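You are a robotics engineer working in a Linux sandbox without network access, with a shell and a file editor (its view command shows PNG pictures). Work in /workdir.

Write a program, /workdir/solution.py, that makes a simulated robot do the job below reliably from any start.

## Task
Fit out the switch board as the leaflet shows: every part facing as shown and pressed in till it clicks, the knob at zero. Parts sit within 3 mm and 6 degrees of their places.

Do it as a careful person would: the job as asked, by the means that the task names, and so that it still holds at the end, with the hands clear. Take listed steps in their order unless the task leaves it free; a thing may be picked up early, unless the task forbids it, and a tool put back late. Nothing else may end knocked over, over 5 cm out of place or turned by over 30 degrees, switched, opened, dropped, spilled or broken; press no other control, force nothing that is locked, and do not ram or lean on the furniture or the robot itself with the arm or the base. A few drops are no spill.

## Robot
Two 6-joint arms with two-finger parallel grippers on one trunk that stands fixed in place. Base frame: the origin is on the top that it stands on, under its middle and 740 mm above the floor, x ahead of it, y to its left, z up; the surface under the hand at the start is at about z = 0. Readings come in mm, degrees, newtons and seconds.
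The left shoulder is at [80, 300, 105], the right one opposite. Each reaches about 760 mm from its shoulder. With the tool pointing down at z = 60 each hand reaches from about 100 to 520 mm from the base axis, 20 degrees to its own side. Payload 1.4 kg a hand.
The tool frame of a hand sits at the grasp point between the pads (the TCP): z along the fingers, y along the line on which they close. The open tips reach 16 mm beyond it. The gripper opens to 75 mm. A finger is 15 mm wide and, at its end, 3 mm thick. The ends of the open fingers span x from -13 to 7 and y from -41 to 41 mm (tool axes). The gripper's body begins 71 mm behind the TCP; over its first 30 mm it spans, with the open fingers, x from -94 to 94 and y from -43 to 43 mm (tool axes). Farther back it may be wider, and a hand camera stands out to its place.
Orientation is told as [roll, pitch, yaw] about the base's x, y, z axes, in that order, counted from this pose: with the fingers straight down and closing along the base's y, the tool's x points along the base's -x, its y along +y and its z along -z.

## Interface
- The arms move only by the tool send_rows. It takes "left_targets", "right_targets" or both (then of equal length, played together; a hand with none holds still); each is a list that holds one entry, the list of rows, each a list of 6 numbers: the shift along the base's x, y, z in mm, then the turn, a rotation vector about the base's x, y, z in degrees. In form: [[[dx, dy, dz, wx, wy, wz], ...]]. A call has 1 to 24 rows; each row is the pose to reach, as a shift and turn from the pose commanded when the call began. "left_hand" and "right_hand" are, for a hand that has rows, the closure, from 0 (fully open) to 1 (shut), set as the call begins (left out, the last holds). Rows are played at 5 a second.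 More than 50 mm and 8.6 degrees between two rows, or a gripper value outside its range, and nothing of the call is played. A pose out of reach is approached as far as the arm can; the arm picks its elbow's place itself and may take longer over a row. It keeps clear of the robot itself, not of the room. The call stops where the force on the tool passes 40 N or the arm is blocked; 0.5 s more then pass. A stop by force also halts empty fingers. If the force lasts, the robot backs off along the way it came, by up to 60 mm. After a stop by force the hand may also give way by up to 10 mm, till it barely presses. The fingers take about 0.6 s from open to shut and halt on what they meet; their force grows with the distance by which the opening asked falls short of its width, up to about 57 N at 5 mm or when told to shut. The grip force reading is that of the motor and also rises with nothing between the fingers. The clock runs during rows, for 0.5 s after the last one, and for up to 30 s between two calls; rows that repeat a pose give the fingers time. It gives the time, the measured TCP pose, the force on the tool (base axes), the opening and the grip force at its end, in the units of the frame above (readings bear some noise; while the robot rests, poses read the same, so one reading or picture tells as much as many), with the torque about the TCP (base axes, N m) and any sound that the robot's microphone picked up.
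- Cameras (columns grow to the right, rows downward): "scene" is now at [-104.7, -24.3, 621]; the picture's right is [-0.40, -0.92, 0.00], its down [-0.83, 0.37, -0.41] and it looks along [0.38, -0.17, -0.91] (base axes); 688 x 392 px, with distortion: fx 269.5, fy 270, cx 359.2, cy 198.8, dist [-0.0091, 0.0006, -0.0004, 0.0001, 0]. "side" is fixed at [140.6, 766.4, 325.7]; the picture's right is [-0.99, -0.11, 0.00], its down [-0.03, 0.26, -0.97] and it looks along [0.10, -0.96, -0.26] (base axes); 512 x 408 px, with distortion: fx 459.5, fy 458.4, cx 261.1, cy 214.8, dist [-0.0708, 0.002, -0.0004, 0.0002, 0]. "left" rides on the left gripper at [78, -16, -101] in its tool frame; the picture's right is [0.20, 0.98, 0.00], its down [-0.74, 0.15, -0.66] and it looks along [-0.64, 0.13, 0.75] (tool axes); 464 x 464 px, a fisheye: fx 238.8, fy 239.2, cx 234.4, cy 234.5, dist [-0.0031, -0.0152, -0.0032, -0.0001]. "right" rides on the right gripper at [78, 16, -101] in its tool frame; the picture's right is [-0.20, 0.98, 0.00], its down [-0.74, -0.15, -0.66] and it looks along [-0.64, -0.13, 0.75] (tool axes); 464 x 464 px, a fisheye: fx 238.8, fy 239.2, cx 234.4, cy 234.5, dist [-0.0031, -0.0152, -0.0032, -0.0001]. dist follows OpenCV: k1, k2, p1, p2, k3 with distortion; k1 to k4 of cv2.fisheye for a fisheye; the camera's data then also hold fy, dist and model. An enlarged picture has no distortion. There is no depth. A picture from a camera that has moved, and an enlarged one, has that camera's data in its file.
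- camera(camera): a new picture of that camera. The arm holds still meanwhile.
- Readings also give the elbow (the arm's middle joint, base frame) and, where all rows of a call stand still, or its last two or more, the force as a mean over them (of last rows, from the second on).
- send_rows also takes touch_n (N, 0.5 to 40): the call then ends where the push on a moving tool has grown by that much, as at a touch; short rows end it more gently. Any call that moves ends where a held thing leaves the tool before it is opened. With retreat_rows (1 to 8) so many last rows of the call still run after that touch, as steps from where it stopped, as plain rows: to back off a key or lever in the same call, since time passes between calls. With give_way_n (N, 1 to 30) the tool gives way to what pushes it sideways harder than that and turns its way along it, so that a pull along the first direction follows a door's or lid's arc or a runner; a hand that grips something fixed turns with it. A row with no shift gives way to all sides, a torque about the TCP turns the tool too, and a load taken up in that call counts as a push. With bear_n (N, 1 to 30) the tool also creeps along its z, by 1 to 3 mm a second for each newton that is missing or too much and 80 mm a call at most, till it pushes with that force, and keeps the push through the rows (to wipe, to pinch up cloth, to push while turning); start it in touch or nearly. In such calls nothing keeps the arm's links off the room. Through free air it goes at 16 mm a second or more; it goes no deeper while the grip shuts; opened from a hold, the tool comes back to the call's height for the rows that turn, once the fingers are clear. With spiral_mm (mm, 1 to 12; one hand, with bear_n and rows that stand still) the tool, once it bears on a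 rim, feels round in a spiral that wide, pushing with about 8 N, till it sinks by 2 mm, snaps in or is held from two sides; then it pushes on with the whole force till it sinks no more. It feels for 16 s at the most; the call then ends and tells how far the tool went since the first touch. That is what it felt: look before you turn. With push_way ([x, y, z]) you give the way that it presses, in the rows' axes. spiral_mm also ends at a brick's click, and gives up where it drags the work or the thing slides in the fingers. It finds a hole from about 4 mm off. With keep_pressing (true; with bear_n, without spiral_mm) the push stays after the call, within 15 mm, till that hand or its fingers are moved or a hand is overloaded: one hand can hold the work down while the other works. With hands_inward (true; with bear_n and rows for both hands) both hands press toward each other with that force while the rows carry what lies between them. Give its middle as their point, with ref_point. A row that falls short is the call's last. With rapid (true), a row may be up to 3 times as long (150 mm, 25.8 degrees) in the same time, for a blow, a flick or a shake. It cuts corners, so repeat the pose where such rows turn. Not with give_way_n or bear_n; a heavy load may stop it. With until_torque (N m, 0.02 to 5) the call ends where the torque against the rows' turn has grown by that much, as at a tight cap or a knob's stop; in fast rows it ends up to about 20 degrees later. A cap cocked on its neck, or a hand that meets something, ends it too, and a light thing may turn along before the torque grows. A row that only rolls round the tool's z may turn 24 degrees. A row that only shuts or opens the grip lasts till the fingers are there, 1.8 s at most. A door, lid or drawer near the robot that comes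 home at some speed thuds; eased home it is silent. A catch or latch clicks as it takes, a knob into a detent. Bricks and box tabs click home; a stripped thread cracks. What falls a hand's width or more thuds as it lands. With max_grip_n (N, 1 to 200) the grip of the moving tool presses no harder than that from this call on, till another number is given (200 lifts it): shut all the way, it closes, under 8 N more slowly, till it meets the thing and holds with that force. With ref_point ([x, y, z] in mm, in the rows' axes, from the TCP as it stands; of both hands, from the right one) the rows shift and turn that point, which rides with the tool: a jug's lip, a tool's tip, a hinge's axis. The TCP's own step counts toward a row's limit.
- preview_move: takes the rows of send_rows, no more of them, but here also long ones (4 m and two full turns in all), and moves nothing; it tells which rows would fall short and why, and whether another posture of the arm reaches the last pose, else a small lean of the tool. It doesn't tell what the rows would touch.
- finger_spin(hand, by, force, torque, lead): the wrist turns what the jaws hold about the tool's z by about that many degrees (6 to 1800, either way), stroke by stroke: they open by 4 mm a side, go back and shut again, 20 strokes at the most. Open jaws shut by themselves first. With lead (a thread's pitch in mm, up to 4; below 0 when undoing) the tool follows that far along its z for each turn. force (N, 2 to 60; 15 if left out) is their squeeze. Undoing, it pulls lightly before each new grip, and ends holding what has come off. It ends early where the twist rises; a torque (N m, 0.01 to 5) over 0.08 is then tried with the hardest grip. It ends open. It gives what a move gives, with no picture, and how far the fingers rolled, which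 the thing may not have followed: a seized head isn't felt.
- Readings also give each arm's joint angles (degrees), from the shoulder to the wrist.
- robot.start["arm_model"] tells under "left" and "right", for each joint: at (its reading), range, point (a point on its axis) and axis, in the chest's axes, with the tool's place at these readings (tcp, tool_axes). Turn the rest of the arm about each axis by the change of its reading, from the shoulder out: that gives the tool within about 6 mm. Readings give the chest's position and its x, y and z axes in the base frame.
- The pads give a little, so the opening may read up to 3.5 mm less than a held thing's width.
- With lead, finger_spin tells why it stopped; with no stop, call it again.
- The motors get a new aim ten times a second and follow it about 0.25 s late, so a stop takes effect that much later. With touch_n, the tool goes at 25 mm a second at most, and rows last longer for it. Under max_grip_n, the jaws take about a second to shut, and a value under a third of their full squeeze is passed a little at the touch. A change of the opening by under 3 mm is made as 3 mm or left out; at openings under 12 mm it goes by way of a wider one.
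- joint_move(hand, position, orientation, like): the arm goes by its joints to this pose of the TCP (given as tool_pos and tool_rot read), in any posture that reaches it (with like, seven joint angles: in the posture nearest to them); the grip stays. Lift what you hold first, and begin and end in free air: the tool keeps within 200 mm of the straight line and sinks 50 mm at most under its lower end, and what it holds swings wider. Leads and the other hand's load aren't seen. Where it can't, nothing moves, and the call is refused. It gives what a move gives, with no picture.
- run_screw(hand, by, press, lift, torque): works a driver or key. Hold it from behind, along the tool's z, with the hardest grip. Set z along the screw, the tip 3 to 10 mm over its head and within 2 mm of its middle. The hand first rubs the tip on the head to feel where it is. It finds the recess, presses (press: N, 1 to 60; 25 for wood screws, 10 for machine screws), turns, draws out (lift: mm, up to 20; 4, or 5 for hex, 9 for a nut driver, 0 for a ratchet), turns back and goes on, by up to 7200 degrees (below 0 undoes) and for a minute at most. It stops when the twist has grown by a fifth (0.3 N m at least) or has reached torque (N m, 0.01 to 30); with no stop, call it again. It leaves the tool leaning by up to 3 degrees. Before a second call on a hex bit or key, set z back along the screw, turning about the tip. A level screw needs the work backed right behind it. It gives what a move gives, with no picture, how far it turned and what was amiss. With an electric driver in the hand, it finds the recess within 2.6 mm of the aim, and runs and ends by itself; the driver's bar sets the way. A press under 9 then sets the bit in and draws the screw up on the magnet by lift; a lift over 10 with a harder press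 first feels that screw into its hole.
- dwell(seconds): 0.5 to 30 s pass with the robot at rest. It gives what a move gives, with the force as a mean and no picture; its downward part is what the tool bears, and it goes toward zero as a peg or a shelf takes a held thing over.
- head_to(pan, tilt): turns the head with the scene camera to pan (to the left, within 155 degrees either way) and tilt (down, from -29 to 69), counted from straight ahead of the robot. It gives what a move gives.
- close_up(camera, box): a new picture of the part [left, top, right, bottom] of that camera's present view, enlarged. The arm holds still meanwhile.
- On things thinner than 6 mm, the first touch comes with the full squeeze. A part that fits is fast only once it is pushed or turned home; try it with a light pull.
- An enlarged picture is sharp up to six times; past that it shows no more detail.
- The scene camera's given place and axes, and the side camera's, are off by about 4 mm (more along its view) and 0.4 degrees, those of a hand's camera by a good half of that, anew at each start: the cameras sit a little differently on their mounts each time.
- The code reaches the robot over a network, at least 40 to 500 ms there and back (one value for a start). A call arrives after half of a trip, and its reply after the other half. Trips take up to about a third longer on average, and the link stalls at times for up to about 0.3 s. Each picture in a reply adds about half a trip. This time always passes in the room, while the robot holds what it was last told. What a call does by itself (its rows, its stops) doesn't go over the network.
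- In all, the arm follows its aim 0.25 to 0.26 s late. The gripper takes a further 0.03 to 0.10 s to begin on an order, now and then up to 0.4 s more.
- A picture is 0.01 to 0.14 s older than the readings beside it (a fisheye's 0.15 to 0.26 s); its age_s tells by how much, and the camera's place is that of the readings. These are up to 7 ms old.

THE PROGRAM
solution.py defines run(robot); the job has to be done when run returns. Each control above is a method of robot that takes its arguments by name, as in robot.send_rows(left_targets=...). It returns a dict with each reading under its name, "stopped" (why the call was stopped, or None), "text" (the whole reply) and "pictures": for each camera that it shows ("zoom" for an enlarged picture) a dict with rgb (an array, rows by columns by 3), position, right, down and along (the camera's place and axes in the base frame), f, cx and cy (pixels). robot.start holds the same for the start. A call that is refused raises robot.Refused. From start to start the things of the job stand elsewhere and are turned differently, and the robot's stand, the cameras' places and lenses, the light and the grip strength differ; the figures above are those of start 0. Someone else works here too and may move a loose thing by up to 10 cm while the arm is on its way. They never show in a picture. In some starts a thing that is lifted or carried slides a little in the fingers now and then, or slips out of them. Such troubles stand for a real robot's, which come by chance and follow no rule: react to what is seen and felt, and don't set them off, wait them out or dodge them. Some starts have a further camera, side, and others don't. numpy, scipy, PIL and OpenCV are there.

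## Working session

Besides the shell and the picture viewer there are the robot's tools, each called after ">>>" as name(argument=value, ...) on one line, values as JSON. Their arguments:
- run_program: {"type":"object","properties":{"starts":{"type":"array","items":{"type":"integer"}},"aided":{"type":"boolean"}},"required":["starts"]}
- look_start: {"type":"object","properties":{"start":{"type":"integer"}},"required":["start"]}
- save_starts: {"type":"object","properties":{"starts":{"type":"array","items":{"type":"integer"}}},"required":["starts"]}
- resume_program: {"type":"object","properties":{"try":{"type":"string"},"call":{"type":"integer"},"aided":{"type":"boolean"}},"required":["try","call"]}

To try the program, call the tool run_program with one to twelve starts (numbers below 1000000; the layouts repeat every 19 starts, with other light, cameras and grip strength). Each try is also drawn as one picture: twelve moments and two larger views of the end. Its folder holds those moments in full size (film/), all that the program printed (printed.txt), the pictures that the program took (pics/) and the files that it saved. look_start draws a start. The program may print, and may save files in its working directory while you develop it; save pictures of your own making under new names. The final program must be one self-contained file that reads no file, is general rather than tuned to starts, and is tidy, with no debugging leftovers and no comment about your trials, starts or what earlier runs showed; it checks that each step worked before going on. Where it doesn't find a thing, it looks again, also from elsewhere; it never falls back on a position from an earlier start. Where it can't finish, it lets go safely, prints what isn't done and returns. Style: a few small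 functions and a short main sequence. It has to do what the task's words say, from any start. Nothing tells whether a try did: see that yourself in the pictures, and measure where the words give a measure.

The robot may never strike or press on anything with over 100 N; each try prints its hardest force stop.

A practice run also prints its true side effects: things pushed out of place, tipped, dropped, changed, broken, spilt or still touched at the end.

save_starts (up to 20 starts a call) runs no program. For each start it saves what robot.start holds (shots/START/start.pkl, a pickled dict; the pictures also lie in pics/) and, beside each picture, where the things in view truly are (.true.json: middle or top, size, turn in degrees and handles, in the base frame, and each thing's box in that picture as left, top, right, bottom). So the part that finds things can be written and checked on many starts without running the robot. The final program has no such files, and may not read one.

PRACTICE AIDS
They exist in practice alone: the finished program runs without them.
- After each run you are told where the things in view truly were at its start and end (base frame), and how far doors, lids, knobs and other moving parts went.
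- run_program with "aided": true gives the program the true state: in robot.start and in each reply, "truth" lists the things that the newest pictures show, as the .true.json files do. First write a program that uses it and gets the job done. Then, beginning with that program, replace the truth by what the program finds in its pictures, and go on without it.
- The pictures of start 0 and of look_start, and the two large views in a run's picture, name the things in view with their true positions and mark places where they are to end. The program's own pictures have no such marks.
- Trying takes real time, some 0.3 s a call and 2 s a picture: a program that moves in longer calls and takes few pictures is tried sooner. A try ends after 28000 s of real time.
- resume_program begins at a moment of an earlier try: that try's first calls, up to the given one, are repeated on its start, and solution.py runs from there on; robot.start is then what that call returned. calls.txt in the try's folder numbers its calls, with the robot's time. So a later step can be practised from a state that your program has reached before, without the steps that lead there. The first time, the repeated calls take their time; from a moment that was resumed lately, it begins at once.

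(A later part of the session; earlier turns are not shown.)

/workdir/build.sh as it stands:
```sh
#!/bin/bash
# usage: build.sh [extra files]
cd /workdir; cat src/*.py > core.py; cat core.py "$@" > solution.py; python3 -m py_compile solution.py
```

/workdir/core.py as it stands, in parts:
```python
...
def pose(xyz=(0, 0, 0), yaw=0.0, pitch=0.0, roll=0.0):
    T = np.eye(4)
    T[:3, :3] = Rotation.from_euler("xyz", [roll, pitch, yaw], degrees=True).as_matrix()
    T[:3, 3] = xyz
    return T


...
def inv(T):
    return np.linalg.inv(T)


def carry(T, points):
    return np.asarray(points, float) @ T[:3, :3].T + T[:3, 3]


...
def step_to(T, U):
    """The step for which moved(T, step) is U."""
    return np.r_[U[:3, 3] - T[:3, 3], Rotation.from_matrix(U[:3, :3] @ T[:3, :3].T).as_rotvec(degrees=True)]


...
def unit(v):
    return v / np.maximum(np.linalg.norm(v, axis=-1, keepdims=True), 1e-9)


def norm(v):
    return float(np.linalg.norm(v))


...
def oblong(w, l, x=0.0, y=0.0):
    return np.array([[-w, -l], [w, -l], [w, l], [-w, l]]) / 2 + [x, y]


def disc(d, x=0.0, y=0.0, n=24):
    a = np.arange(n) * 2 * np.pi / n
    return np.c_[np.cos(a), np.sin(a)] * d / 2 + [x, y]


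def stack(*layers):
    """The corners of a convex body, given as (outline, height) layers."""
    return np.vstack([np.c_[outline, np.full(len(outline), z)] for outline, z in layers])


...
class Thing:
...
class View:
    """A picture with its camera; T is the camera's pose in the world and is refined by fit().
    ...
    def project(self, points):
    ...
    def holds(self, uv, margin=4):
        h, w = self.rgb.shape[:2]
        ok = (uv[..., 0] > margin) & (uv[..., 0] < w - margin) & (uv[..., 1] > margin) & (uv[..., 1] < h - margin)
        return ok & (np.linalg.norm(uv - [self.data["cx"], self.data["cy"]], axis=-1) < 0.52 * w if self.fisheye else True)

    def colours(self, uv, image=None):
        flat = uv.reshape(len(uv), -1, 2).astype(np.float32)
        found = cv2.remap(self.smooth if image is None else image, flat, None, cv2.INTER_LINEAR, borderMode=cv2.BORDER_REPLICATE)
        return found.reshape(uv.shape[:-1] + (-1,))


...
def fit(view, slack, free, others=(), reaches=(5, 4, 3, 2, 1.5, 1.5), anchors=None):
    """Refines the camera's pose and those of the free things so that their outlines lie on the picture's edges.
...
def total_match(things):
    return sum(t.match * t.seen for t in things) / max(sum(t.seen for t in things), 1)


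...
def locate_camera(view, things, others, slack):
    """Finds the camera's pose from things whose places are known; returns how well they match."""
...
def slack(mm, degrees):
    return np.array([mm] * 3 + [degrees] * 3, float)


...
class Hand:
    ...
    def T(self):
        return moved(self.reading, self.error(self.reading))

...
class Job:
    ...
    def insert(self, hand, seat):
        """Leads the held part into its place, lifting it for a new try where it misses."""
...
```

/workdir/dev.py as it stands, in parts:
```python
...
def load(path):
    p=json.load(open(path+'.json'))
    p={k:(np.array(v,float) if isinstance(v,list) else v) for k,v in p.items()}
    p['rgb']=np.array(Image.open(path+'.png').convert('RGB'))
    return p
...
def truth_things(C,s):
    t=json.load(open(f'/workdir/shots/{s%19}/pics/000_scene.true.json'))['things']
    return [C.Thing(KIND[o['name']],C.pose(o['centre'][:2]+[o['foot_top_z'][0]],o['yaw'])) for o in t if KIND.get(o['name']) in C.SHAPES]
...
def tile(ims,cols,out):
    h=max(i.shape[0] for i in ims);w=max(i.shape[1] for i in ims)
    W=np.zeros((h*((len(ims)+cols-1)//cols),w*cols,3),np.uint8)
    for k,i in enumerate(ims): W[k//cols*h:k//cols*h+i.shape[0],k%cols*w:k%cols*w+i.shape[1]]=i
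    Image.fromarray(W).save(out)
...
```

View /workdir/pics/m1.png

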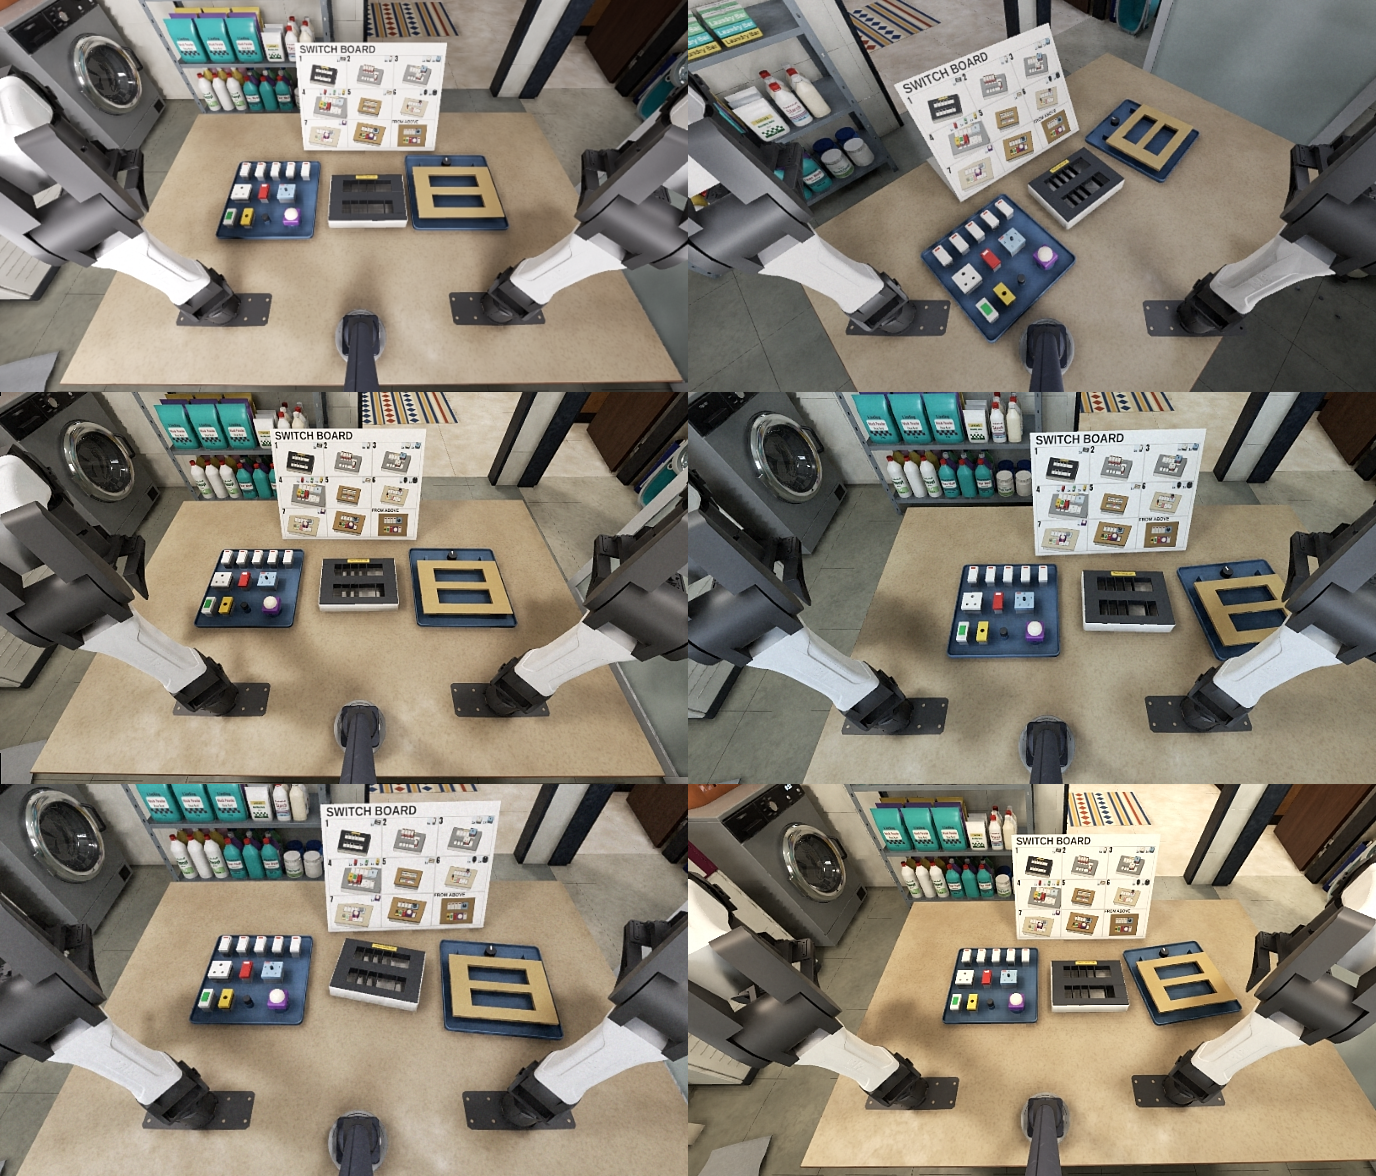

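View /workdir/pics/m2.png

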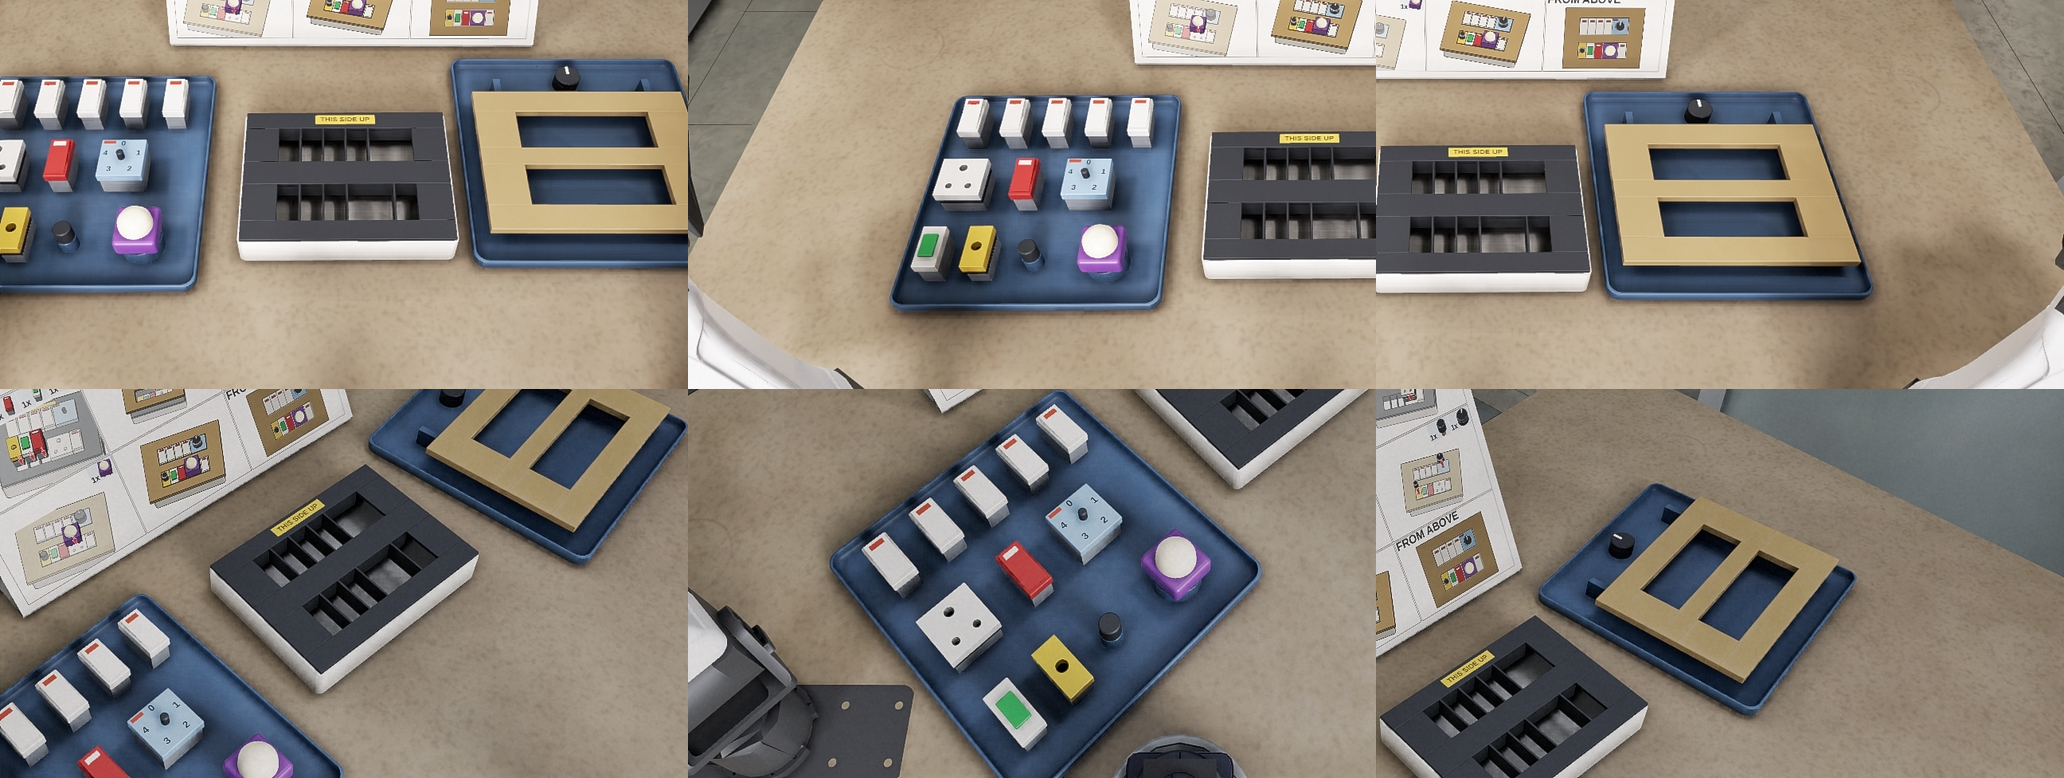

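```bash
cd /workdir && for d in runs/014_* runs/015_*; do echo "== $d"; awk '/^[a-z]+ -?[0-9]/{k=$0} /truth/{print k, $0}' $d/printed.txt | head -5; done; python3 - <<'E'
import re,glob,numpy as np
for d in sorted(glob.glob('/workdir/runs/015_*')):
    out=[];k=None;n=0
    for l in open(d+'/printed.txt'):
        if re.match(r'[a-z]+ -?[0-9]',l): k=l.strip(); n=0
        if 'width' in l: n=0
        m=re.search(r'#(\d+) examine ([\d.]+) \[([^\]]*)\]',l)
        if m:
            v=np.array(m[3].split(),float); n+=1
            if n==2 and (np.linalg.norm(v[:3])>1.2 or np.linalg.norm(v[3:])>2): out.append((k,m[1],m[2],v.round(1).tolist()))
    print(d[-8:],out)
E
```

```text
== runs/014_start0
pilot -1.5 -1    truth [53.73 -1.94 -0.09 -0.05 -0.    0.39]
== runs/014_start26
switch 2.5 -1    truth [ -7.44 -55.49  -0.2   -0.02  -0.04  -2.45]
lamp 1 -1    truth [-0.8   1.13 -0.97 -0.03 -0.1  -0.99]
lamp 1 -1    truth [-0.1  -0.54 -0.89 -0.02 -0.09  0.01]
== runs/014_start7
== runs/015_start1
knob 2 1    truth [-26.07  44.95   0.13  -0.02   0.01   7.23]
== runs/015_start10
fuse -2.5 -1    truth [ 64.43 -25.5   -0.07  -0.14   0.06  -1.27]
knob 2 1    truth [ 0.82 -0.12 -0.02 -0.    0.01  0.51]
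== runs/015_start12
== runs/015_start13
switch -0.5 1    truth [ 56.76 -33.01  -0.05  -0.    -0.03  -9.08]
== runs/015_start15
== runs/015_start2
switch -2.5 1    truth [-25.14 -25.89   0.08   0.01   0.01   0.08]
socket 1 -1    truth [-10.52   6.32  -0.76   0.16   0.07   1.95]
regulator 2 1    truth [-4.78  3.09  0.2  -0.15  0.25  0.99]
regulator 2 1    truth [-4.78  3.09  0.2  -0.15  0.25  0.99]
regulator 2 1    truth [-8.99  2.27  0.2  -0.13  0.26  9.23]
== runs/015_start3
== runs/015_start4
== runs/015_start5
== runs/015_start6
switch -0.5 1    truth [ 14.88 -78.6   -0.02   0.03   0.03   0.62]
== runs/015_start8
== runs/015_start9
5_start1 []
_start10 []
_start12 []
_start13 []
_start15 [('carrier -2.5 -1', '266', '0.84', [0.8, -0.1, -0.2, 0.2, 2.2, -0.0])]
5_start2 []
5_start3 []
5_start4 [('fuse -2.5 -1', '168', '0.75', [1.6, 0.2, -1.3, -0.9, 1.8, -0.4]), ('cover 0 0', '191', '0.65', [-1.2, 0.1, -0.1, 0.5, 0.1, -0.1])]
5_start5 []
5_start6 []
5_start8 []
5_start9 []
```

```bash
cd /workdir && sed -n 1,75p runs/015_start5/printed.txt; cat runs/016_start1/printed.txt | cut -c1-200 | head -90
```

```text
['box', 'switch', 'switch', 'switch', 'switch', 'switch', 'regulator', 'socket', 'fuse', 'pilot', 'geyser', 'cover', 'knob', 'carrier', 'lamp', 'tray'] 2
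switch -2.5 1
  hand left 14.0 180.0
    #0 look 0.7 [ 2.38 -1.98  8.92 -3.02 -2.8  -0.04]
   match 0.71 209
    #1 look 0.7 [-0.27  1.09  0.4  -0.31 -0.4   0.17]
   align [ 0.48 -1.73  0.55  0.06  0.31 -0.51]
   match 0.66 204
    #2 look 0.71 [-0.38  0.04 -0.04  0.24 -0.06  0.03]
   down [ 2.06 -1.32  1.56 -0.16 -0.36  0.19]
   width 43.3
    #3 examine 0.79 [-0.18  0.35 -0.58  0.01  0.01  0.17] cam [-0.7   0.45 -0.41] sq [0.35 0.01 0.17]
    #4 look 0.78 [ 1.6  -5.03  1.16 -0.65 -0.38 -0.46]
    #5 examine 0.83 [ 0.03 -0.05 -0.02  0.09  0.03  0.  ] cam [-0.32 -0.29 -0.19] sq [0.29 0.1  0.17]
    #6 look 0.78 [ 1.84  1.71 -1.17  0.01  0.18  0.04]
    #7 examine 0.87 [-0.02  0.06 -0.04 -0.16 -0.08 -0.11] cam [-0.27  0.03 -0.14] sq [ 0.35 -0.06  0.06]
   align [-0.75 -2.35  5.88 -0.3  -0.33 -0.4 ]
    #8 look 0.79 [-0.19  0.59 -0.02 -0.07  0.03  0.19]
    #9 examine 0.9 [ 0.07 -0.04 -0.    0.08  0.13  0.05] cam [-0.3   0.08 -0.15] sq [0.32 0.03 0.12]
   align [ 0.99 -1.55 -2.46 -0.39 -0.04  0.28]
    #10 look 0.79 [ 0.43 -0.15  0.02  0.02  0.05 -0.02]
    #11 examine 0.86 [-0.03  0.03 -0.02 -0.06 -0.07 -0.03] cam [ 0.23 -0.39 -0.71] sq [ 0.35 -0.04  0.09]
   align [ 0.53 -0.68  2.95 -0.33 -0.07 -0.25]
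    #12 look 0.77 [-1.7  -0.75  0.86  0.03  0.12  0.02]
    #13 examine 0.83 [ 0.46 -0.1  -0.2   0.17  0.71  0.09] cam [-0.31 -0.03 -0.1 ] sq [0.25 0.14 0.18]
   mouth [ 2.77  0.59  2.46 -0.56 -0.82  0.04]
    #14 look 0.79 [ 1.12  0.4   0.11 -0.1   0.16  0.14]
    #15 examine 0.86 [-0.49  0.1   0.24 -0.17 -0.73 -0.14] cam [-0.3   0.02 -0.09] sq [ 0.35 -0.03  0.04]
   align [ 0.01 -1.86  4.49  0.21 -0.34 -0.4 ]
    #16 look 0.79 [ 0.26  0.2   0.67 -0.11  0.02 -0.08]
    #17 examine 0.85 [-0.05 -0.02  0.03  0.05 -0.08 -0.01] cam [-0.29 -0.03 -0.15] sq [0.33 0.02 0.03]
   align [-0.62  0.56 -7.64  0.59  0.78  0.02]
    #18 look 0.78 [ 0.2  -0.02  0.36 -0.11 -0.04  0.18]
    #19 examine 0.86 [ 0.03  0.03 -0.05 -0.09  0.02 -0.03] cam [-0.3   0.05 -0.16] sq [ 0.36 -0.07  0.  ]
   mouth [ 0.3   0.95  0.3   0.25 -0.05  0.07]
    #20 look 0.8 [-0.38 -0.32 -0.32 -0.15  0.24 -0.1 ]
    #21 examine 0.87 [ 0.16 -0.04 -0.05  0.12  0.33  0.08] cam [-0.21  0.15 -0.08] sq [0.31 0.05 0.08]
   in [ 0.06  0.11 17.14 -0.34 -0.41  0.15] [ 7.  -7.9  2.4]
    #22 look 0.77 [ 0.51 -0.02  1.13 -0.23 -0.05  0.09]
   lies [-0.48  0.73  2.63 -1.4   0.4   0.07] 0.8
    #23 look 0.8 [ 0.72  0.75 -1.07  0.15  0.01  0.12]
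   align [-1.82 -0.48  1.92 -0.01 -0.2  -0.03]
   push 10 [-0.22 -1.24  2.21 -0.23 -0.11 -0.15] [ 2.4 -1.4 13.3]
   push 15 [ 0.08 -1.73  3.2  -0.43 -0.21 -0.03] [ 1.3 -1.1 16.4]
   >> 82.6 heard: snap
   push 20 [ 0.79 -2.19  4.47 -0.74 -0.49 -0.06] [-3.3  3.3 18.4]
    #24 look 0.78 [ 0.65  0.83  0.97 -0.07 -0.13  0.25]
   lies [-0.21  0.72  1.77 -0.31  0.27  0.11] 0.79
  clicked 1
switch -1.5 1
  hand left 20.00000000000001 180.0
    #25 look 0.7 [-0.58 -1.4  -1.18  0.32  0.24 -0.18]
   match 0.71 207
    #26 look 0.7 [-0.23  2.32  0.63 -0.29 -0.37 -0.  ]
   align [-0.1  -2.26  0.2   0.63  0.47 -0.3 ]
    #27 look 0.71 [-0.27  0.13 -0.02 -0.1  -0.06  0.03]
   align [-0.1  -0.69 -0.2   0.1   0.19  0.17]
   match 0.77 170
    #28 look 0.71 [-0.53  0.07  0.19  0.13 -0.12  0.03]
   down [-0.18 -0.69 -0.77  0.03  0.15 -0.18]
   width 43.3
    #29 examine 0.67 [-0.28  0.2  -0.2   0.22 -0.19 -0.04] cam [-0.11 -0.51 -0.3 ] sq [ 0.2   0.22 -0.04]
    #30 look 0.78 [-1.31 -3.04  0.31 -0.14  0.03 -0.4 ]
    #31 examine 0.8 [ 0.07 -0.02  0.04  0.1   0.15  0.06] cam [-0.43  0.22 -0.18] sq [0.18 0.32 0.02]
    #32 look 0.79 [ 1.58  0.78 -0.91 -0.02  0.08  0.1 ]
    #33 examine 0.83 [-0.03 -0.01 -0.05  0.01 -0.12  0.04] cam [-0.17  0.06 -0.12] sq [0.16 0.33 0.06]
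   align [-1.18 -1.69  3.62 -0.46 -0.24 -0.12]
    #34 look 0.8 [-0.08 -0.07  0.07  0.02  0.06 -0.  ]
    #35 examine 0.83 [-0.01  0.01  0.01 -0.02 -0.02 -0.02] cam [-0.3   0.01 -0.06] sq [0.17 0.31 0.04]
   align [ 1.07 -1.08  3.95 -0.6  -0.22  0.05]
    #36 look 0.79 [ 0.32 -0.08  0.15 -0.06  0.04 -0.04]
    #37 examine 0.79 [-0.01  0.03  0.03 -0.07  0.03 -0.05] cam [-0.29  0.03 -0.08] sq [ 0.2   0.24 -0.01]
   align [ 0.25 -0.35 -0.38  0.1   0.06 -0.04]
    #38 look 0.79 [-0.34 -0.56  0.47  0.    0.05 -0.06]
    #39 examine 0.78 [ 0.09 -0.04 -0.08  0.06  0.04  0.03] cam [-0.31 -0.02 -0.08] sq [0.16 0.3  0.02]
['box', 'switch', 'switch', 'switch', 'switch', 'switch', 'regulator', 'socket', 'fuse', 'pilot', 'geyser', 'cover', 'knob', 'carrier', 'lamp', 'tray'] 2
{'stopped': None, 'text': "left hand would fall short: row 2, 3 (row 2: the arm would meet the robot's body; short by 70.0 mm and 16.0 degrees; another posture of the arm reaches the last pose)"} ['st
   align [-0.47 -4.44  6.78 -0.44 -0.58 -0.08]
   align [ 0.49 -0.6   1.4  -0.17 -0.17 -0.21]
-- 14 0 ff [ 54.78  41.82  60.98  62.34  81.62 -31.39]
10 True [ 2.81 -3.    2.69] [-3.   2.8  9.2] [ 0.02  4.04  2.24  3.27  0.45 -0.09] [-16.  24. -41.   8.   5.  -0.]
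      true [-1.    1.17  1.2 ]
20 True [ 3.93 -3.62  4.72] [ 0.4 -1.2 18.6] [-0.02  6.93  4.01  5.97  1.    0.17] [-29.  46. -66.  14.   9.   0.]
      true [-1.    1.16  1.13]
25 True [ 5.16 -4.74  6.91] [-1.7  0.3 21.9] [-0.1   8.28  4.8   7.2   1.11  0.24] [-35.  56. -76.  17.  11.   0.]
      true [-1.02  1.15  1.11]
30 True [ 5.44 -6.02 12.23] [-0.1 -1.7 25.6] [-0.04  9.24  5.56  8.67  1.32  0.28] [-43.  67. -82.  20.  12.   0.]
      true [-1.02  1.15  1.1 ]
33 True [ 6.05 -5.93 12.91] [ 0.3 -3.2 28.7] [-0.09 10.06  6.16  9.44  1.49  0.38] [-47.  75. -87.  22.  14.   0.]
      true [-1.02  1.16  1.09]
36 False [ 0.92 -1.64  0.05] [ 0.6 -0.6  1. ] [ 0.04  0.19 -0.11  0.18 -0.06 -0.  ] [-1.  0. -1.  0.  0. -0.]
   align [-0.83 -0.49  2.37 -0.33 -0.11  0.19]
-- 14 0 bear [ 54.71  41.82  60.79  62.48  81.69 -31.46]
10 True [ 2.33 -3.35  2.92] [-0.4  1.2  9.7] [0.08 4.28 1.8  3.76 0.43 0.21] [-16.  24. -41.   8.   5.   0.]
      true [-0.22  1.67  1.21]
20 True [ 3.28 -4.26  4.72] [-0.2 -1.2 19.4] [0.07 7.12 3.73 6.28 0.9  0.41] [-30.  46. -66.  15.   9.   0.]
      true [-0.22  1.67  1.15]
25 True [ 4.63 -5.27  7.18] [-1.9  1.8 21.7] [-0.02  8.29  4.75  7.33  1.    0.4 ] [-36.  56. -76.  17.  11.   0.]
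      true [-0.23  1.66  1.12]
bear None [ 4.88 -5.48 12.78 -1.82 -1.44  0.  ] [ 2.6 -3.6 29.1]
[ 0.46 -1.82 -0.47 -0.23  0.1  -0.19]
   align [-2.27 -0.65 -3.65  0.46  0.37 -0.61]
-- 24 30 ff [54.27 29.64 82.59 40.36 87.19 -2.33]
10 True [ 2.34 -4.22 -0.01] [-0.9  1.1 10.9] [ 0.09  4.62  2.7   7.67  1.03 -0.09] [-28.  43. -52.  13.   8.   0.]
      true [-0.31  1.93  1.92]
20 True [ 4.77 -6.18  3.86] [ 0.3 -2.  18.9] [ 0.05  7.15  5.04 14.42  2.16 -0.22] [-53.  84. -73.  23.  14.   0.]
      true [-0.28  1.92  1.84]
25 True [ 5.46 -7.05  7.67] [ 2.3 -3.9 22.1] [ 0.04  8.07  6.34 17.81  2.46 -0.23] [-66. 104. -77.  28.  17.   0.]
      true [-0.29  1.91  1.82]
30 False [-0.06 -3.51 -3.46] [-0.8  0.4  0.8] [0.13 0.08 0.15 0.37 0.04 0.01] [-2.  1. -2.  1.  0. -0.]
   align [-15.84  18.54   6.44   6.03   3.11   1.48]
   align [-8.01 14.22  2.4   2.79  1.5  -1.13]
   align [ 1.39 -0.17 -1.18 -0.28  0.03 -0.07]
-- 4 30 ff [55.15 53.32 40.8  79.02 89.34 -3.02]
10 True [-6.14  9.05  3.32] [-8.4 11.2  7.6] [ 0.04  5.32 -0.62  0.4  -0.3  -0.73] [ -4.   4. -40.   4.   3.  -1.]
      true [  7.31 -11.7    0.38]
20 True [-23.84  33.47   2.96] [-4.1  4.6 19.6] [-0.03  9.67 -0.8   7.19 -0.46 -0.9 ] [-24.  35. -77.  13.   9.  -1.]
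      true [  6.3  -34.25   1.41]
25 True [-23.6   33.58   5.75] [-1.5  1.  23.6] [-0.03 11.02 -0.24  8.02 -0.34 -0.82] [-29.  42. -89.  15.  11.  -1.]
      true [  6.37 -32.3    1.39]
30 False [-25.28  32.93   1.91] [-0.3 -1.   1.8] [ 0.04  0.31 -1.09  0.18 -0.02  0.05] [ 1. -2.  2. -1. -0.  0.]
                                                                                                                                                                                                        
```

```bash
cd /workdir && python3 - <<'E'
import re,glob,numpy as np
for d in sorted(glob.glob('/workdir/runs/01[45]_*')):
    out=[];k=None;n=0
    for l in open(d+'/printed.txt'):
        if re.match(r'[a-z]+ -?[0-9]',l): k=l.strip(); n=0
        if 'width' in l: n=0
        m=re.search(r'#(\d+) examine ([\d.]+) \[([^\]]*)\]',l)
        if m:
            v=np.array(m[3].split(),float); n+=1
            if (np.linalg.norm(v[:3])>2 or np.linalg.norm(v[3:])>3): out.append((k[:7],n,m[1],m[2],v.round(1).tolist()))
    print(d[-8:],len(out),out[:5])
E
grep -h "out of reach" -r runs/015_*/printed.txt | cut -c1-260 | sort | uniq -c | sort -rn | head; grep -h "width" runs/015_*/printed.txt | sort | uniq -c
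```

```text
4_start0 9 [('carrier', 1, '200', '0.96', [0.7, 0.1, -3.6, 0.1, -0.8, -0.0]), ('lamp 1 ', 1, '253', '0.37', [-3.7, 0.3, 4.2, 0.1, 0.3, -0.2]), ('lamp 1 ', 2, '256', '0.29', [-0.0, 0.6, -3.1, 0.4, -2.3, 0.6]), ('lamp 1 ', 3, '258', '0.31', [3.3, 0.5, -2.3, 0.9, 1.7, 0.2]), ('lamp 1 ', 15, '282', '0.39', [-5.6, -1.1, 5.8, -1.1, -5.3, -0.4])]
_start26 2 [('lamp 1 ', 1, '258', '0.33', [-2.8, 0.2, 5.7, -0.1, 0.7, 0.0]), ('lamp 1 ', 2, '261', '0.29', [0.9, -0.9, -4.1, -0.3, -1.8, -0.3])]
4_start7 3 [('carrier', 1, '220', '0.97', [-1.7, 0.2, 1.2, 0.2, -0.9, -0.1]), ('lamp 1 ', 1, '244', '0.36', [-1.8, 0.2, 4.8, -0.2, 2.6, 0.5]), ('lamp 1 ', 22, '287', '0.35', [1.6, -0.5, -1.2, 0.2, 1.9, -0.0])]
5_start1 0 []
_start10 3 [('switch ', 7, '53', '0.66', [-2.4, 0.1, 0.4, -0.2, -4.2, -0.2]), ('geyser ', 1, '167', '0.62', [-0.3, 0.4, -3.9, -0.0, -0.5, 0.6]), ('carrier', 3, '323', '0.95', [-1.3, -0.2, -1.8, 0.6, -2.0, -0.1])]
_start12 2 [('fuse -2', 1, '192', '0.71', [1.0, 0.0, -1.9, 0.2, 0.5, -0.5]), ('carrier', 1, '287', '0.92', [-3.0, 0.5, 1.2, -0.2, -4.7, 0.0])]
_start13 1 [('fuse -2', 1, '244', '0.78', [1.3, 0.2, -1.6, 0.1, 0.8, -0.1])]
_start15 1 [('carrier', 1, '264', '0.92', [1.2, 0.2, 2.9, 0.1, -2.5, -0.1])]
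5_start2 0 []
5_start3 1 [('regulat', 1, '138', '0.7', [-0.1, 0.5, -2.1, -0.5, 0.1, -0.2])]
5_start4 3 [('switch ', 1, '54', '0.75', [-1.1, 0.6, -1.6, -0.2, -0.0, 0.6]), ('fuse -2', 1, '166', '0.73', [-2.2, 0.3, 0.8, 0.5, -2.5, 0.4]), ('fuse -2', 2, '168', '0.75', [1.6, 0.2, -1.3, -0.9, 1.8, -0.4])]
5_start5 0 []
5_start6 2 [('switch ', 1, '21', '0.74', [-1.9, 0.2, -4.0, 0.3, -0.4, -0.1]), ('fuse -2', 1, '211', '0.74', [1.4, -0.1, -1.8, 0.7, 1.4, 0.2])]
5_start8 2 [('geyser ', 1, '131', '0.67', [0.8, 0.2, -2.2, 0.5, 0.3, 0.3]), ('knob 2 ', 3, '279', '0.89', [-0.6, 0.0, -0.2, -0.2, -3.8, -0.0])]
5_start9 0 []
      1    >> 982.6 left hand out of reach, approached as far as the arm can: row 2 (row 2: the arm can't take that pose from this posture; short by 10.0 mm and 2.0 degrees)
      1    >> 932.1 right hand out of reach, approached as far as the arm can: row 14 (row 14: joint 4 at its end (1 is at the shoulder); short by 22.0 mm and 3.0 degrees)
      1    >> 854.8 right hand out of reach, approached as far as the arm can: row 4 (row 4: the arm would meet the other arm; short by 7.0 mm and 3.0 degrees)
      1    >> 822.3 right hand out of reach, approached as far as the arm can: row 5 (row 5: joint 4 at its end (1 is at the shoulder); short by 22.0 mm and 5.0 degrees)
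      1    >> 819.5 left hand out of reach, approached as far as the arm can: row 3 (row 3: joint 4 at its end (1 is at the shoulder); short by 18.0 mm and 5.0 degrees)
      1    >> 628.9 left hand out of reach, approached as far as the arm can: row 1 (row 1: joint 4 at its end (1 is at the shoulder); short by 46.0 mm and 5.0 degrees)
      1    >> 626.6 left hand out of reach, approached as far as the arm can: row 1 (row 1: joint 4 at its end (1 is at the shoulder); short by 29.0 mm and 6.0 degrees)
      1    >> 624.8 left hand out of reach, approached as far as the arm can: row 1 (row 1: joint 4 at its end (1 is at the shoulder); short by 29.0 mm and 6.0 degrees)
      1    >> 622.9 left hand out of reach, approached as far as the arm can: row 1 (row 1: joint 4 at its end (1 is at the shoulder); short by 27.0 mm and 6.0 degrees)
      1    >> 621.0 left hand out of reach, approached as far as the arm can: row 1 (row 1: joint 4 at its end (1 is at the shoulder); short by 29.0 mm and 6.0 degrees)
      1     hand.travel(part.T @ hold, handling.width + 18)
      1     return self.send([*aims, aims[-1]], width)
      1     self.follow([self.chain.inverse(at_height(U, max(floor, U[2, 3])), q)[0] for q in joints for U in [self.chain.forward(q)]], width)
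     20    width 0.0
      1    width 15.2
      4    width 15.4
      2    width 15.5
      2    width 15.6
      2    width 15.7
      1    width 20.5
      3    width 20.6
      6    width 20.7
      1    width 20.9
      2    width 25.5
      1    width 25.6
      4    width 25.7
      2    width 25.8
      1    width 25.9
      1    width 26.0
      1    width 40.9
      2    width 41.0
      5    width 41.1
      1    width 41.2
      1    width 41.3
      1    width 41.4
     17    width 43.3
     38    width 43.4
     32    width 43.5
     16    width 43.6
     14    width 43.7
      8    width 43.8
      2    width 44.0
      1    width 44.1
```

```bash
cd /workdir && cat > sv.py <<'E'
import sys,glob,json; sys.path.insert(0,'/workdir')
from dev import *
import core as C
def sets():
    for d in sorted(glob.glob('/workdir/runs/01[45]_start*')):
        s=int(d.split('start')[1]); over=C.View(load(sorted(glob.glob(d+'/pics/*_scene.png'))[1][:-4]))
        yield s,over,[C.View(load(f[:-4])) for f in sorted(glob.glob(d+'/pics/*_zoom.png'))[:3]],truth_things(C,s)
E
python3 - <<'E'
from sv import *
np.set_printoptions(precision=2,suppress=True,linewidth=200)
P=dict(white=[('switch',(0,-5,36)),('socket',(0,0,33))],red=[('geyser',(0,-5,36))],mark=[('switch',(0,14,37))],yellow=[('fuse',(0,14,33))],label=[('box',(26,66,38))],green=[('pilot',(0,0,36))],purple=[('lamp',(15,-16,33))],dome=[('lamp',(0,0,50))],
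 sky=[('regulator',(-15,-2,33))],black=[('carrier',(0,0,30)),('knob',(0,-5,17))],slate=[('box',(80,0,38))],tan=[('cover',(90,0,8))],blue=[('geyser',(0,-45,0)),('cover',(0,34,-20))])
R={k:[] for k in P};R['table']=[]
for s,over,zs,th in sets():
    g=np.stack(np.meshgrid(np.arange(80,260,5),np.arange(-200,200,5),[0]),-1).reshape(-1,3)
    ref=np.percentile(over.colours(over.project(g)[:,None])[:,0],70,axis=0)
    R['table'].append(np.log(ref+10))
    for v in zs: C.locate_camera(v,th,th,C.slack(4,.4))
    for k,l in P.items():
        for kind,p in l:
            t=[t for t in th if t.kind==kind][0]; v=zs[0] if kind=='box' else min(zs,key=lambda v:C.norm(v.project(t.T[:3,3])-[344,195]))
            R[k].append(np.log(v.colours(v.project(C.carry(t.T,[p]))[:,None])[0,0]+10)-np.log(ref+10))
    print(s,ref,[round(C.total_match(th),2)],zs[0].data['f'],over.data['f'])
M=np.array([[1/3,1/3,1/3],[1,-1,0],[0,-1,1]])
for k,v in R.items():
    v=np.array(v)@M.T; print(k,np.median(v,0),v.std(0),v.min(0),v.max(0))
E
```

```text
0 [182.31 150.   112.52] [0.83] 747.3 269.5
26 [188.32 169.64 140.75] [0.91] 846.1 304.7
7 [195.7  168.93 133.25] [0.91] 952.7 343.0
1 [190.97 174.38 150.9 ] [0.83] 753.9 271.4
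10 [158.81 148.02 124.28] [0.78] 845.4 305.0
12 [186.62 170.45 145.54] [0.93] 889.6 320.3
13 [212.42 186.37 143.34] [0.86] 737.8 265.9
15 [178.63 165.7  139.17] [0.93] 711.6 256.5
2 [157.6  146.94 132.64] [0.87] 820.1 295.5
3 [188.9  169.89 138.87] [0.9] 758.2 273.0
4 [152.26 134.   107.8 ] [0.9] 781.3 281.6
5 [173.31 163.36 138.61] [0.85] 920.1 331.8
6 [179.64 160.49 129.58] [0.86] 729.3 263.0
8 [177.33 166.19 137.07] [0.9] 748.4 269.8
9 [186.93 173.43 146.49] [0.86] 896.2 322.7
white [ 0.32 -0.08  0.16] [0.04 0.02 0.02] [ 0.26 -0.12  0.09] [ 0.43 -0.06  0.19]
red [-0.44  0.91  0.11] [0.08 0.06 0.01] [-0.69  0.85  0.08] [-0.34  1.1   0.14]
mark [-0.4   0.61 -0.07] [0.05 0.07 0.04] [-0.48  0.47 -0.15] [-0.29  0.72  0.02]
yellow [-0.1   0.03 -0.67] [0.12 0.03 0.09] [-0.25 -0.05 -0.81] [ 0.13  0.08 -0.55]
label [ 0.02  0.01 -0.54] [0.04 0.02 0.02] [-0.03 -0.06 -0.56] [ 0.12  0.04 -0.49]
green [-0.55 -1.08 -0.48] [0.13 0.04 0.04] [-0.73 -1.14 -0.55] [-0.28 -0.99 -0.42]
purple [-0.1   0.35  0.75] [0.05 0.02 0.06] [-0.24  0.3   0.63] [-0.03  0.38  0.84]
dome [ 0.35 -0.08  0.12] [0.04 0.02 0.02] [ 0.32 -0.12  0.06] [ 0.43 -0.05  0.18]
sky [ 0.2  -0.2   0.24] [0.04 0.02 0.03] [ 0.12 -0.26  0.18] [ 0.28 -0.17  0.28]
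black [-0.84 -0.1   0.2 ] [0.16 0.02 0.02] [-1.27 -0.14  0.17] [-0.66 -0.06  0.22]
slate [-0.82 -0.09  0.2 ] [0.06 0.02 0.02] [-0.89 -0.13  0.17] [-0.63 -0.06  0.23]
tan [-0.1   0.06 -0.21] [0.14 0.03 0.07] [-0.65 -0.04 -0.24] [-0.05  0.09  0.08]
blue [-0.56 -0.31  0.38] [0.16 0.06 0.07] [-1.03 -0.35  0.12] [-0.39 -0.07  0.42]
table [ 5.14  0.09 -0.18] [0.07 0.03 0.04] [ 4.94  0.06 -0.27] [ 5.24  0.18 -0.1 ]
```

```bash
cd /workdir && python3 - <<'E'
import numpy as np
ref=np.log(np.array([180,165,137])+10)
for k,(b,rg,bg) in dict(white=(.32,-.08,.15),red=(-.44,.91,.11),mark=(-.4,.61,-.07),yellow=(-.05,.02,-.61),green=(-.55,-1.08,-.48),purple=(-.15,.35,.75),sky=(.2,-.2,.24),black=(-.9,-.1,.2),tan=(-.08,.06,-.21),blue=(-.56,-.31,.38)).items():
    g=b-(rg+bg)/3; print(k,tuple(int(x) for x in np.exp(ref+[g+rg,g,g+bg])-10))
E
cat > src/35_find.py <<'E'
# ---------------------------------------------------------------- finding things by their colours

PAINTS = dict(table=(180, 165, 137), white=(226, 225, 220), red=(206, 70, 65), orange=(185, 88, 66), yellow=(214, 192, 82),
              green=(52, 160, 78), purple=(151, 94, 176), sky=(177, 200, 214), black=(57, 58, 60), tan=(185, 159, 105), blue=(68, 88, 110))

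# The height of a thing's face above its foot, and the patches of paint on that face, each painted over those before.
FACES = dict(
    box=(38, [("black", oblong(200, 150)), (None, oblong(140, 116)), ("yellow", oblong(60, 12, 0, 66))]),
    board=(46, [("tan", oblong(220, 170)), (None, oblong(140, 116)), ("white", oblong(90, 40, -22, 34)), ("red", oblong(20, 40, -11, -34))]),
    tray=(14, [("blue", oblong(245, 257)), (None, oblong(215, 227))]),
    cover=(8, [("tan", oblong(220, 170)), ("blue", oblong(134, 44, 0, 34)), ("blue", oblong(134, 44, 0, -34))]),
    switch=(36, [("white", oblong(21, 43)), ("orange", oblong(12, 4, 0, 14))]),
    geyser=(36, [("red", oblong(21, 43)), ("white", oblong(12, 4, 0, 14))]),
    pilot=(35, [("white", oblong(21, 43)), ("green", oblong(12, 22))]),
    fuse=(33, [("yellow", oblong(21, 43)), (None, disc(10))]),
    socket=(33, [("white", oblong(43, 43)), ("black", disc(6, 0, 11)), ("black", disc(5, -9.5, -11)), ("black", disc(5, 9.5, -11))]),
    regulator=(33, [("sky", oblong(43, 43)), (None, disc(16)), ("orange", oblong(12, 4, -14, 19))]),
    lamp=(35, [("purple", oblong(40, 42)), (None, disc(36)), ("white", disc(16))]),
    carrier=(29, [("black", disc(16))]),
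    knob=(17, [("black", disc(26)), ("white", oblong(2, 9, 0, 7))]))


def likeness(rgb, paint, tolerance=1.0):
    """How much colours look like a paint, from 0 to 1; shade counts for less than hue."""
    wanted = np.log(np.add(PAINTS[paint], 10))
    off = np.log(rgb + 10) - wanted
    shade = off.mean(-1)
    hue = np.linalg.norm(off - shade[..., None], axis=-1) / (0.06 + 0.25 * norm(wanted - wanted.mean()))
    return np.exp(-0.5 * (hue ** 2 + (shade / 0.35) ** 2) / tolerance ** 2).astype(np.float32)


def from_above(view, z, pace):
    """The part of the level z that a view shows: its points, and its colours as they'd be in a standard light."""
    points = np.stack(np.broadcast_arrays(np.arange(0, 800, pace), np.arange(-750, 750, pace)[:, None], z), -1)
    uv = view.project(points)
    shown = view.holds(uv) & (carry(inv(view.T), points)[..., 2] > 20)
    part = np.ix_(shown.any(1), shown.any(0))
    rgb = view.colours(uv[part]) * shown[part][..., None]
    for tolerance in (2, 1, 0.6):
        rgb *= PAINTS["table"] / np.average(rgb, (0, 1), likeness(rgb, "table", tolerance) + 1e-9)
    return points[part], rgb


def candidates(view, face, foot, count):
    """The poses at which a view looks most like a face, each with its score."""
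    height, patches = FACES[face]
    paint, rim = patches[0]
    radius = np.linalg.norm(rim, axis=1).max()
    pace = max(1.5, radius / 35)
    points, rgb = from_above(view, foot + height, pace)
    maps = {paint: likeness(rgb, paint) for paint, _ in patches if paint}
    n, yaws, scores = int(radius / pace) + 8, range(0, 360, 10 if pace < 2 else 4), []
    for yaw in yaws:
        labels = np.full((2 * n + 1, 2 * n + 1), 255, np.uint8)
        for k, outline in [(254, rim + 6 * pace * unit(rim)), (255, rim + 2 * pace * unit(rim)), *enumerate(o for _, o in patches)]:
            cv2.fillConvexPoly(labels, np.rint((outline @ pose(yaw=yaw)[:2, :2].T / pace + n) * 16).astype(np.int32), k, shift=4)

        def share(paint, k):
            return cv2.filter2D(maps[paint], -1, np.float32(labels == k) / np.sum(labels == k), borderType=cv2.BORDER_CONSTANT)
        marks = [share(p, k) for k, (p, _) in enumerate(patches) if k and p]
        scores.append((share(paint, 0) - share(paint, 254)) * (0.3 + 0.7 * np.mean(marks, 0) if marks else 1))
    best, turn, found = np.max(scores, 0), np.argmax(scores, 0), []
    for _ in range(count):
        cell = np.unravel_index(best.argmax(), best.shape)
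        found.append((float(best[cell]), pose((*points[cell][:2], foot), yaws[turn[cell]])))
        best[np.linalg.norm(points - points[cell], axis=-1) < 0.9 * radius] = -1
    return found


E
./build.sh; cat > /tmp/t1.py <<'E'
import sys; sys.path.insert(0,'/workdir')
from sv import *
import time
np.set_printoptions(precision=2,suppress=True,linewidth=200)
FOOT=dict(box=0,tray=0,cover=24,lamp=6,carrier=6)
res={}
for s,over,zs,th in sets():
    t0=time.time()
    for kind in C.FACES:
        if kind=='board': continue
        for name,v in ([('over',over)] if kind in('box','tray','cover') else [('z',zs[1]),('z',zs[2])]):
            C.locate_camera(v,th,th,C.slack(4,.4)) if not hasattr(v,'done') else 0; v.done=1
            for score,T in C.candidates(v,kind,FOOT.get(kind,4),7 if kind=='switch' else 3):
                t=C.Thing(kind,T); C.fit(v,C.FIXED,{t:np.array([3,3,.2,.1,.1,5])})
                tr=[o for o in th if o.kind==kind and C.norm(o.T[:2,3]-t.T[:2,3])<10]
                if kind=='tray': tr=[o for o in th if o.kind in('geyser','cover') and C.norm(o.T[:2,3]-t.T[:2,3])<35]
                e=C.step_to(tr[0].T,t.T)[[0,1,5]] if tr else np.zeros(3)
                res.setdefault(kind,[]).append((bool(tr),score,t.match,*e,s))
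    print(s,round(time.time()-t0),end='; ')
print()
for k,r in res.items():
    r=np.array(r); a,b=r[r[:,0]>0],r[r[:,0]==0]
    print(k,len(a),'true score',np.sort(a[:,1])[[0,1,len(a)//2]],'match',np.sort(a[:,2])[[0,1,len(a)//2]],'prod',np.sort(a[:,1]*a[:,2])[:2],'err',np.abs(a[:,3:5]).max().round(1),np.unique(a[:,5].round(-1)),'| false score',b[:,1].max().round(2),'match',b[:,2].max().round(2),'prod',(b[:,1]*b[:,2]).max().round(2))
E
python3 /tmp/t1.py
```

```text
white (225, 225, 219)
red (206, 70, 65)
mark (185, 87, 66)
yellow (214, 192, 82)
green (52, 159, 78)
purple (150, 94, 175)
sky (177, 200, 215)
black (57, 58, 60)
tan (185, 159, 105)
blue (67, 87, 109)
0 22; 26 22; 7 16; 1 22; 10 17; 12 19; 13 24; 15 27; 2 20; 3 24; 4 24; 5 17; 6 24; 8 24; 9 18; 
box 15 true score [0.21 0.33 0.43] match [0.57 0.65 0.72] prod [0.14 0.24] err 2.2 [-0.] | false score 0.13 match 0.29 prod 0.02
tray 30 true score [0.31 0.33 0.45] match [0.31 0.35 0.51] prod [0.1  0.13] err 23.3 [-180.  -90.   90.  180.] | false score 0.25 match 0.46 prod 0.1
cover 15 true score [0.28 0.28 0.35] match [0.68 0.69 0.83] prod [0.19 0.21] err 2.8 [-180.  180.] | false score 0.14 match 0.38 prod 0.05
switch 66 true score [0.12 0.14 0.29] match [0.7  0.71 0.85] prod [0.1  0.11] err 0.4 [-0.] | false score 0.3 match 0.54 prod 0.12
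geyser 15 true score [0.3  0.32 0.36] match [0.72 0.75 0.79] prod [0.24 0.25] err 0.4 [-0.] | false score 0.19 match 0.34 prod 0.05
pilot 15 true score [0.2  0.29 0.45] match [0.82 0.83 0.87] prod [0.16 0.25] err 0.2 [-180.  180.] | false score 0.25 match 0.77 prod 0.15
fuse 15 true score [0.64 0.66 0.81] match [0.72 0.75 0.88] prod [0.48 0.56] err 0.3 [-180.  180.] | false score 0.38 match 0.39 prod 0.14
socket 15 true score [0.14 0.15 0.34] match [0.78 0.81 0.87] prod [0.12 0.12] err 0.4 [-0.] | false score 0.24 match 0.36 prod 0.06
regulator 15 true score [0.19 0.2  0.31] match [0.66 0.74 0.83] prod [0.15 0.18] err 0.7 [-0.] | false score 0.18 match 0.73 prod 0.13
lamp 15 true score [0.23 0.3  0.41] match [0.33 0.34 0.81] prod [0.08 0.15] err 5.2 [-180.  180.] | false score 0.07 match 0.52 prod 0.03
carrier 15 true score [0.37 0.38 0.57] match [0.5  0.67 0.74] prod [0.31 0.33] err 2.1 [ 60. 100. 110.] | false score 0.73 match 0.49 prod 0.27
knob 15 true score [0.26 0.3  0.44] match [0.73 0.75 0.79] prod [0.2  0.23] err 0.9 [-10.  -0.] | false score 0.36 match 0.37 prod 0.12
```

```bash
cd /workdir && cat > /tmp/t2.py <<'E'
import sys; sys.path.insert(0,'/workdir')
from sv import *
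np.set_printoptions(precision=2,suppress=True,linewidth=200)
ims=[]
for s,over,zs,th in sets():
    if s not in(2,13): continue
    for v,z in ((zs[1],39),(over,20)):
        p,rgb=C.from_above(v,z,1.5 if z>30 else 4.5)
        if z>30:
            g=[t for t in th if t.kind=='geyser'][0].T[:2,3]; m=(np.abs(p[...,:2]-g)<170).all(-1); rgb=rgb[np.ix_(m.any(1),m.any(0))]
        f=lambda a:np.ascontiguousarray(np.rot90(np.clip(a,0,255).astype(np.uint8)))[:,::-1]
        ims+=[f(rgb)]+[f(np.repeat(C.likeness(rgb,k)[...,None]*255,3,-1)) for k in (('white','sky','orange','black','purple') if z>30 else ('table','blue','black','tan','yellow'))]
tile(ims,6,'pics/m1.png')
E
python3 /tmp/t2.py
```

```text
(no output)
```

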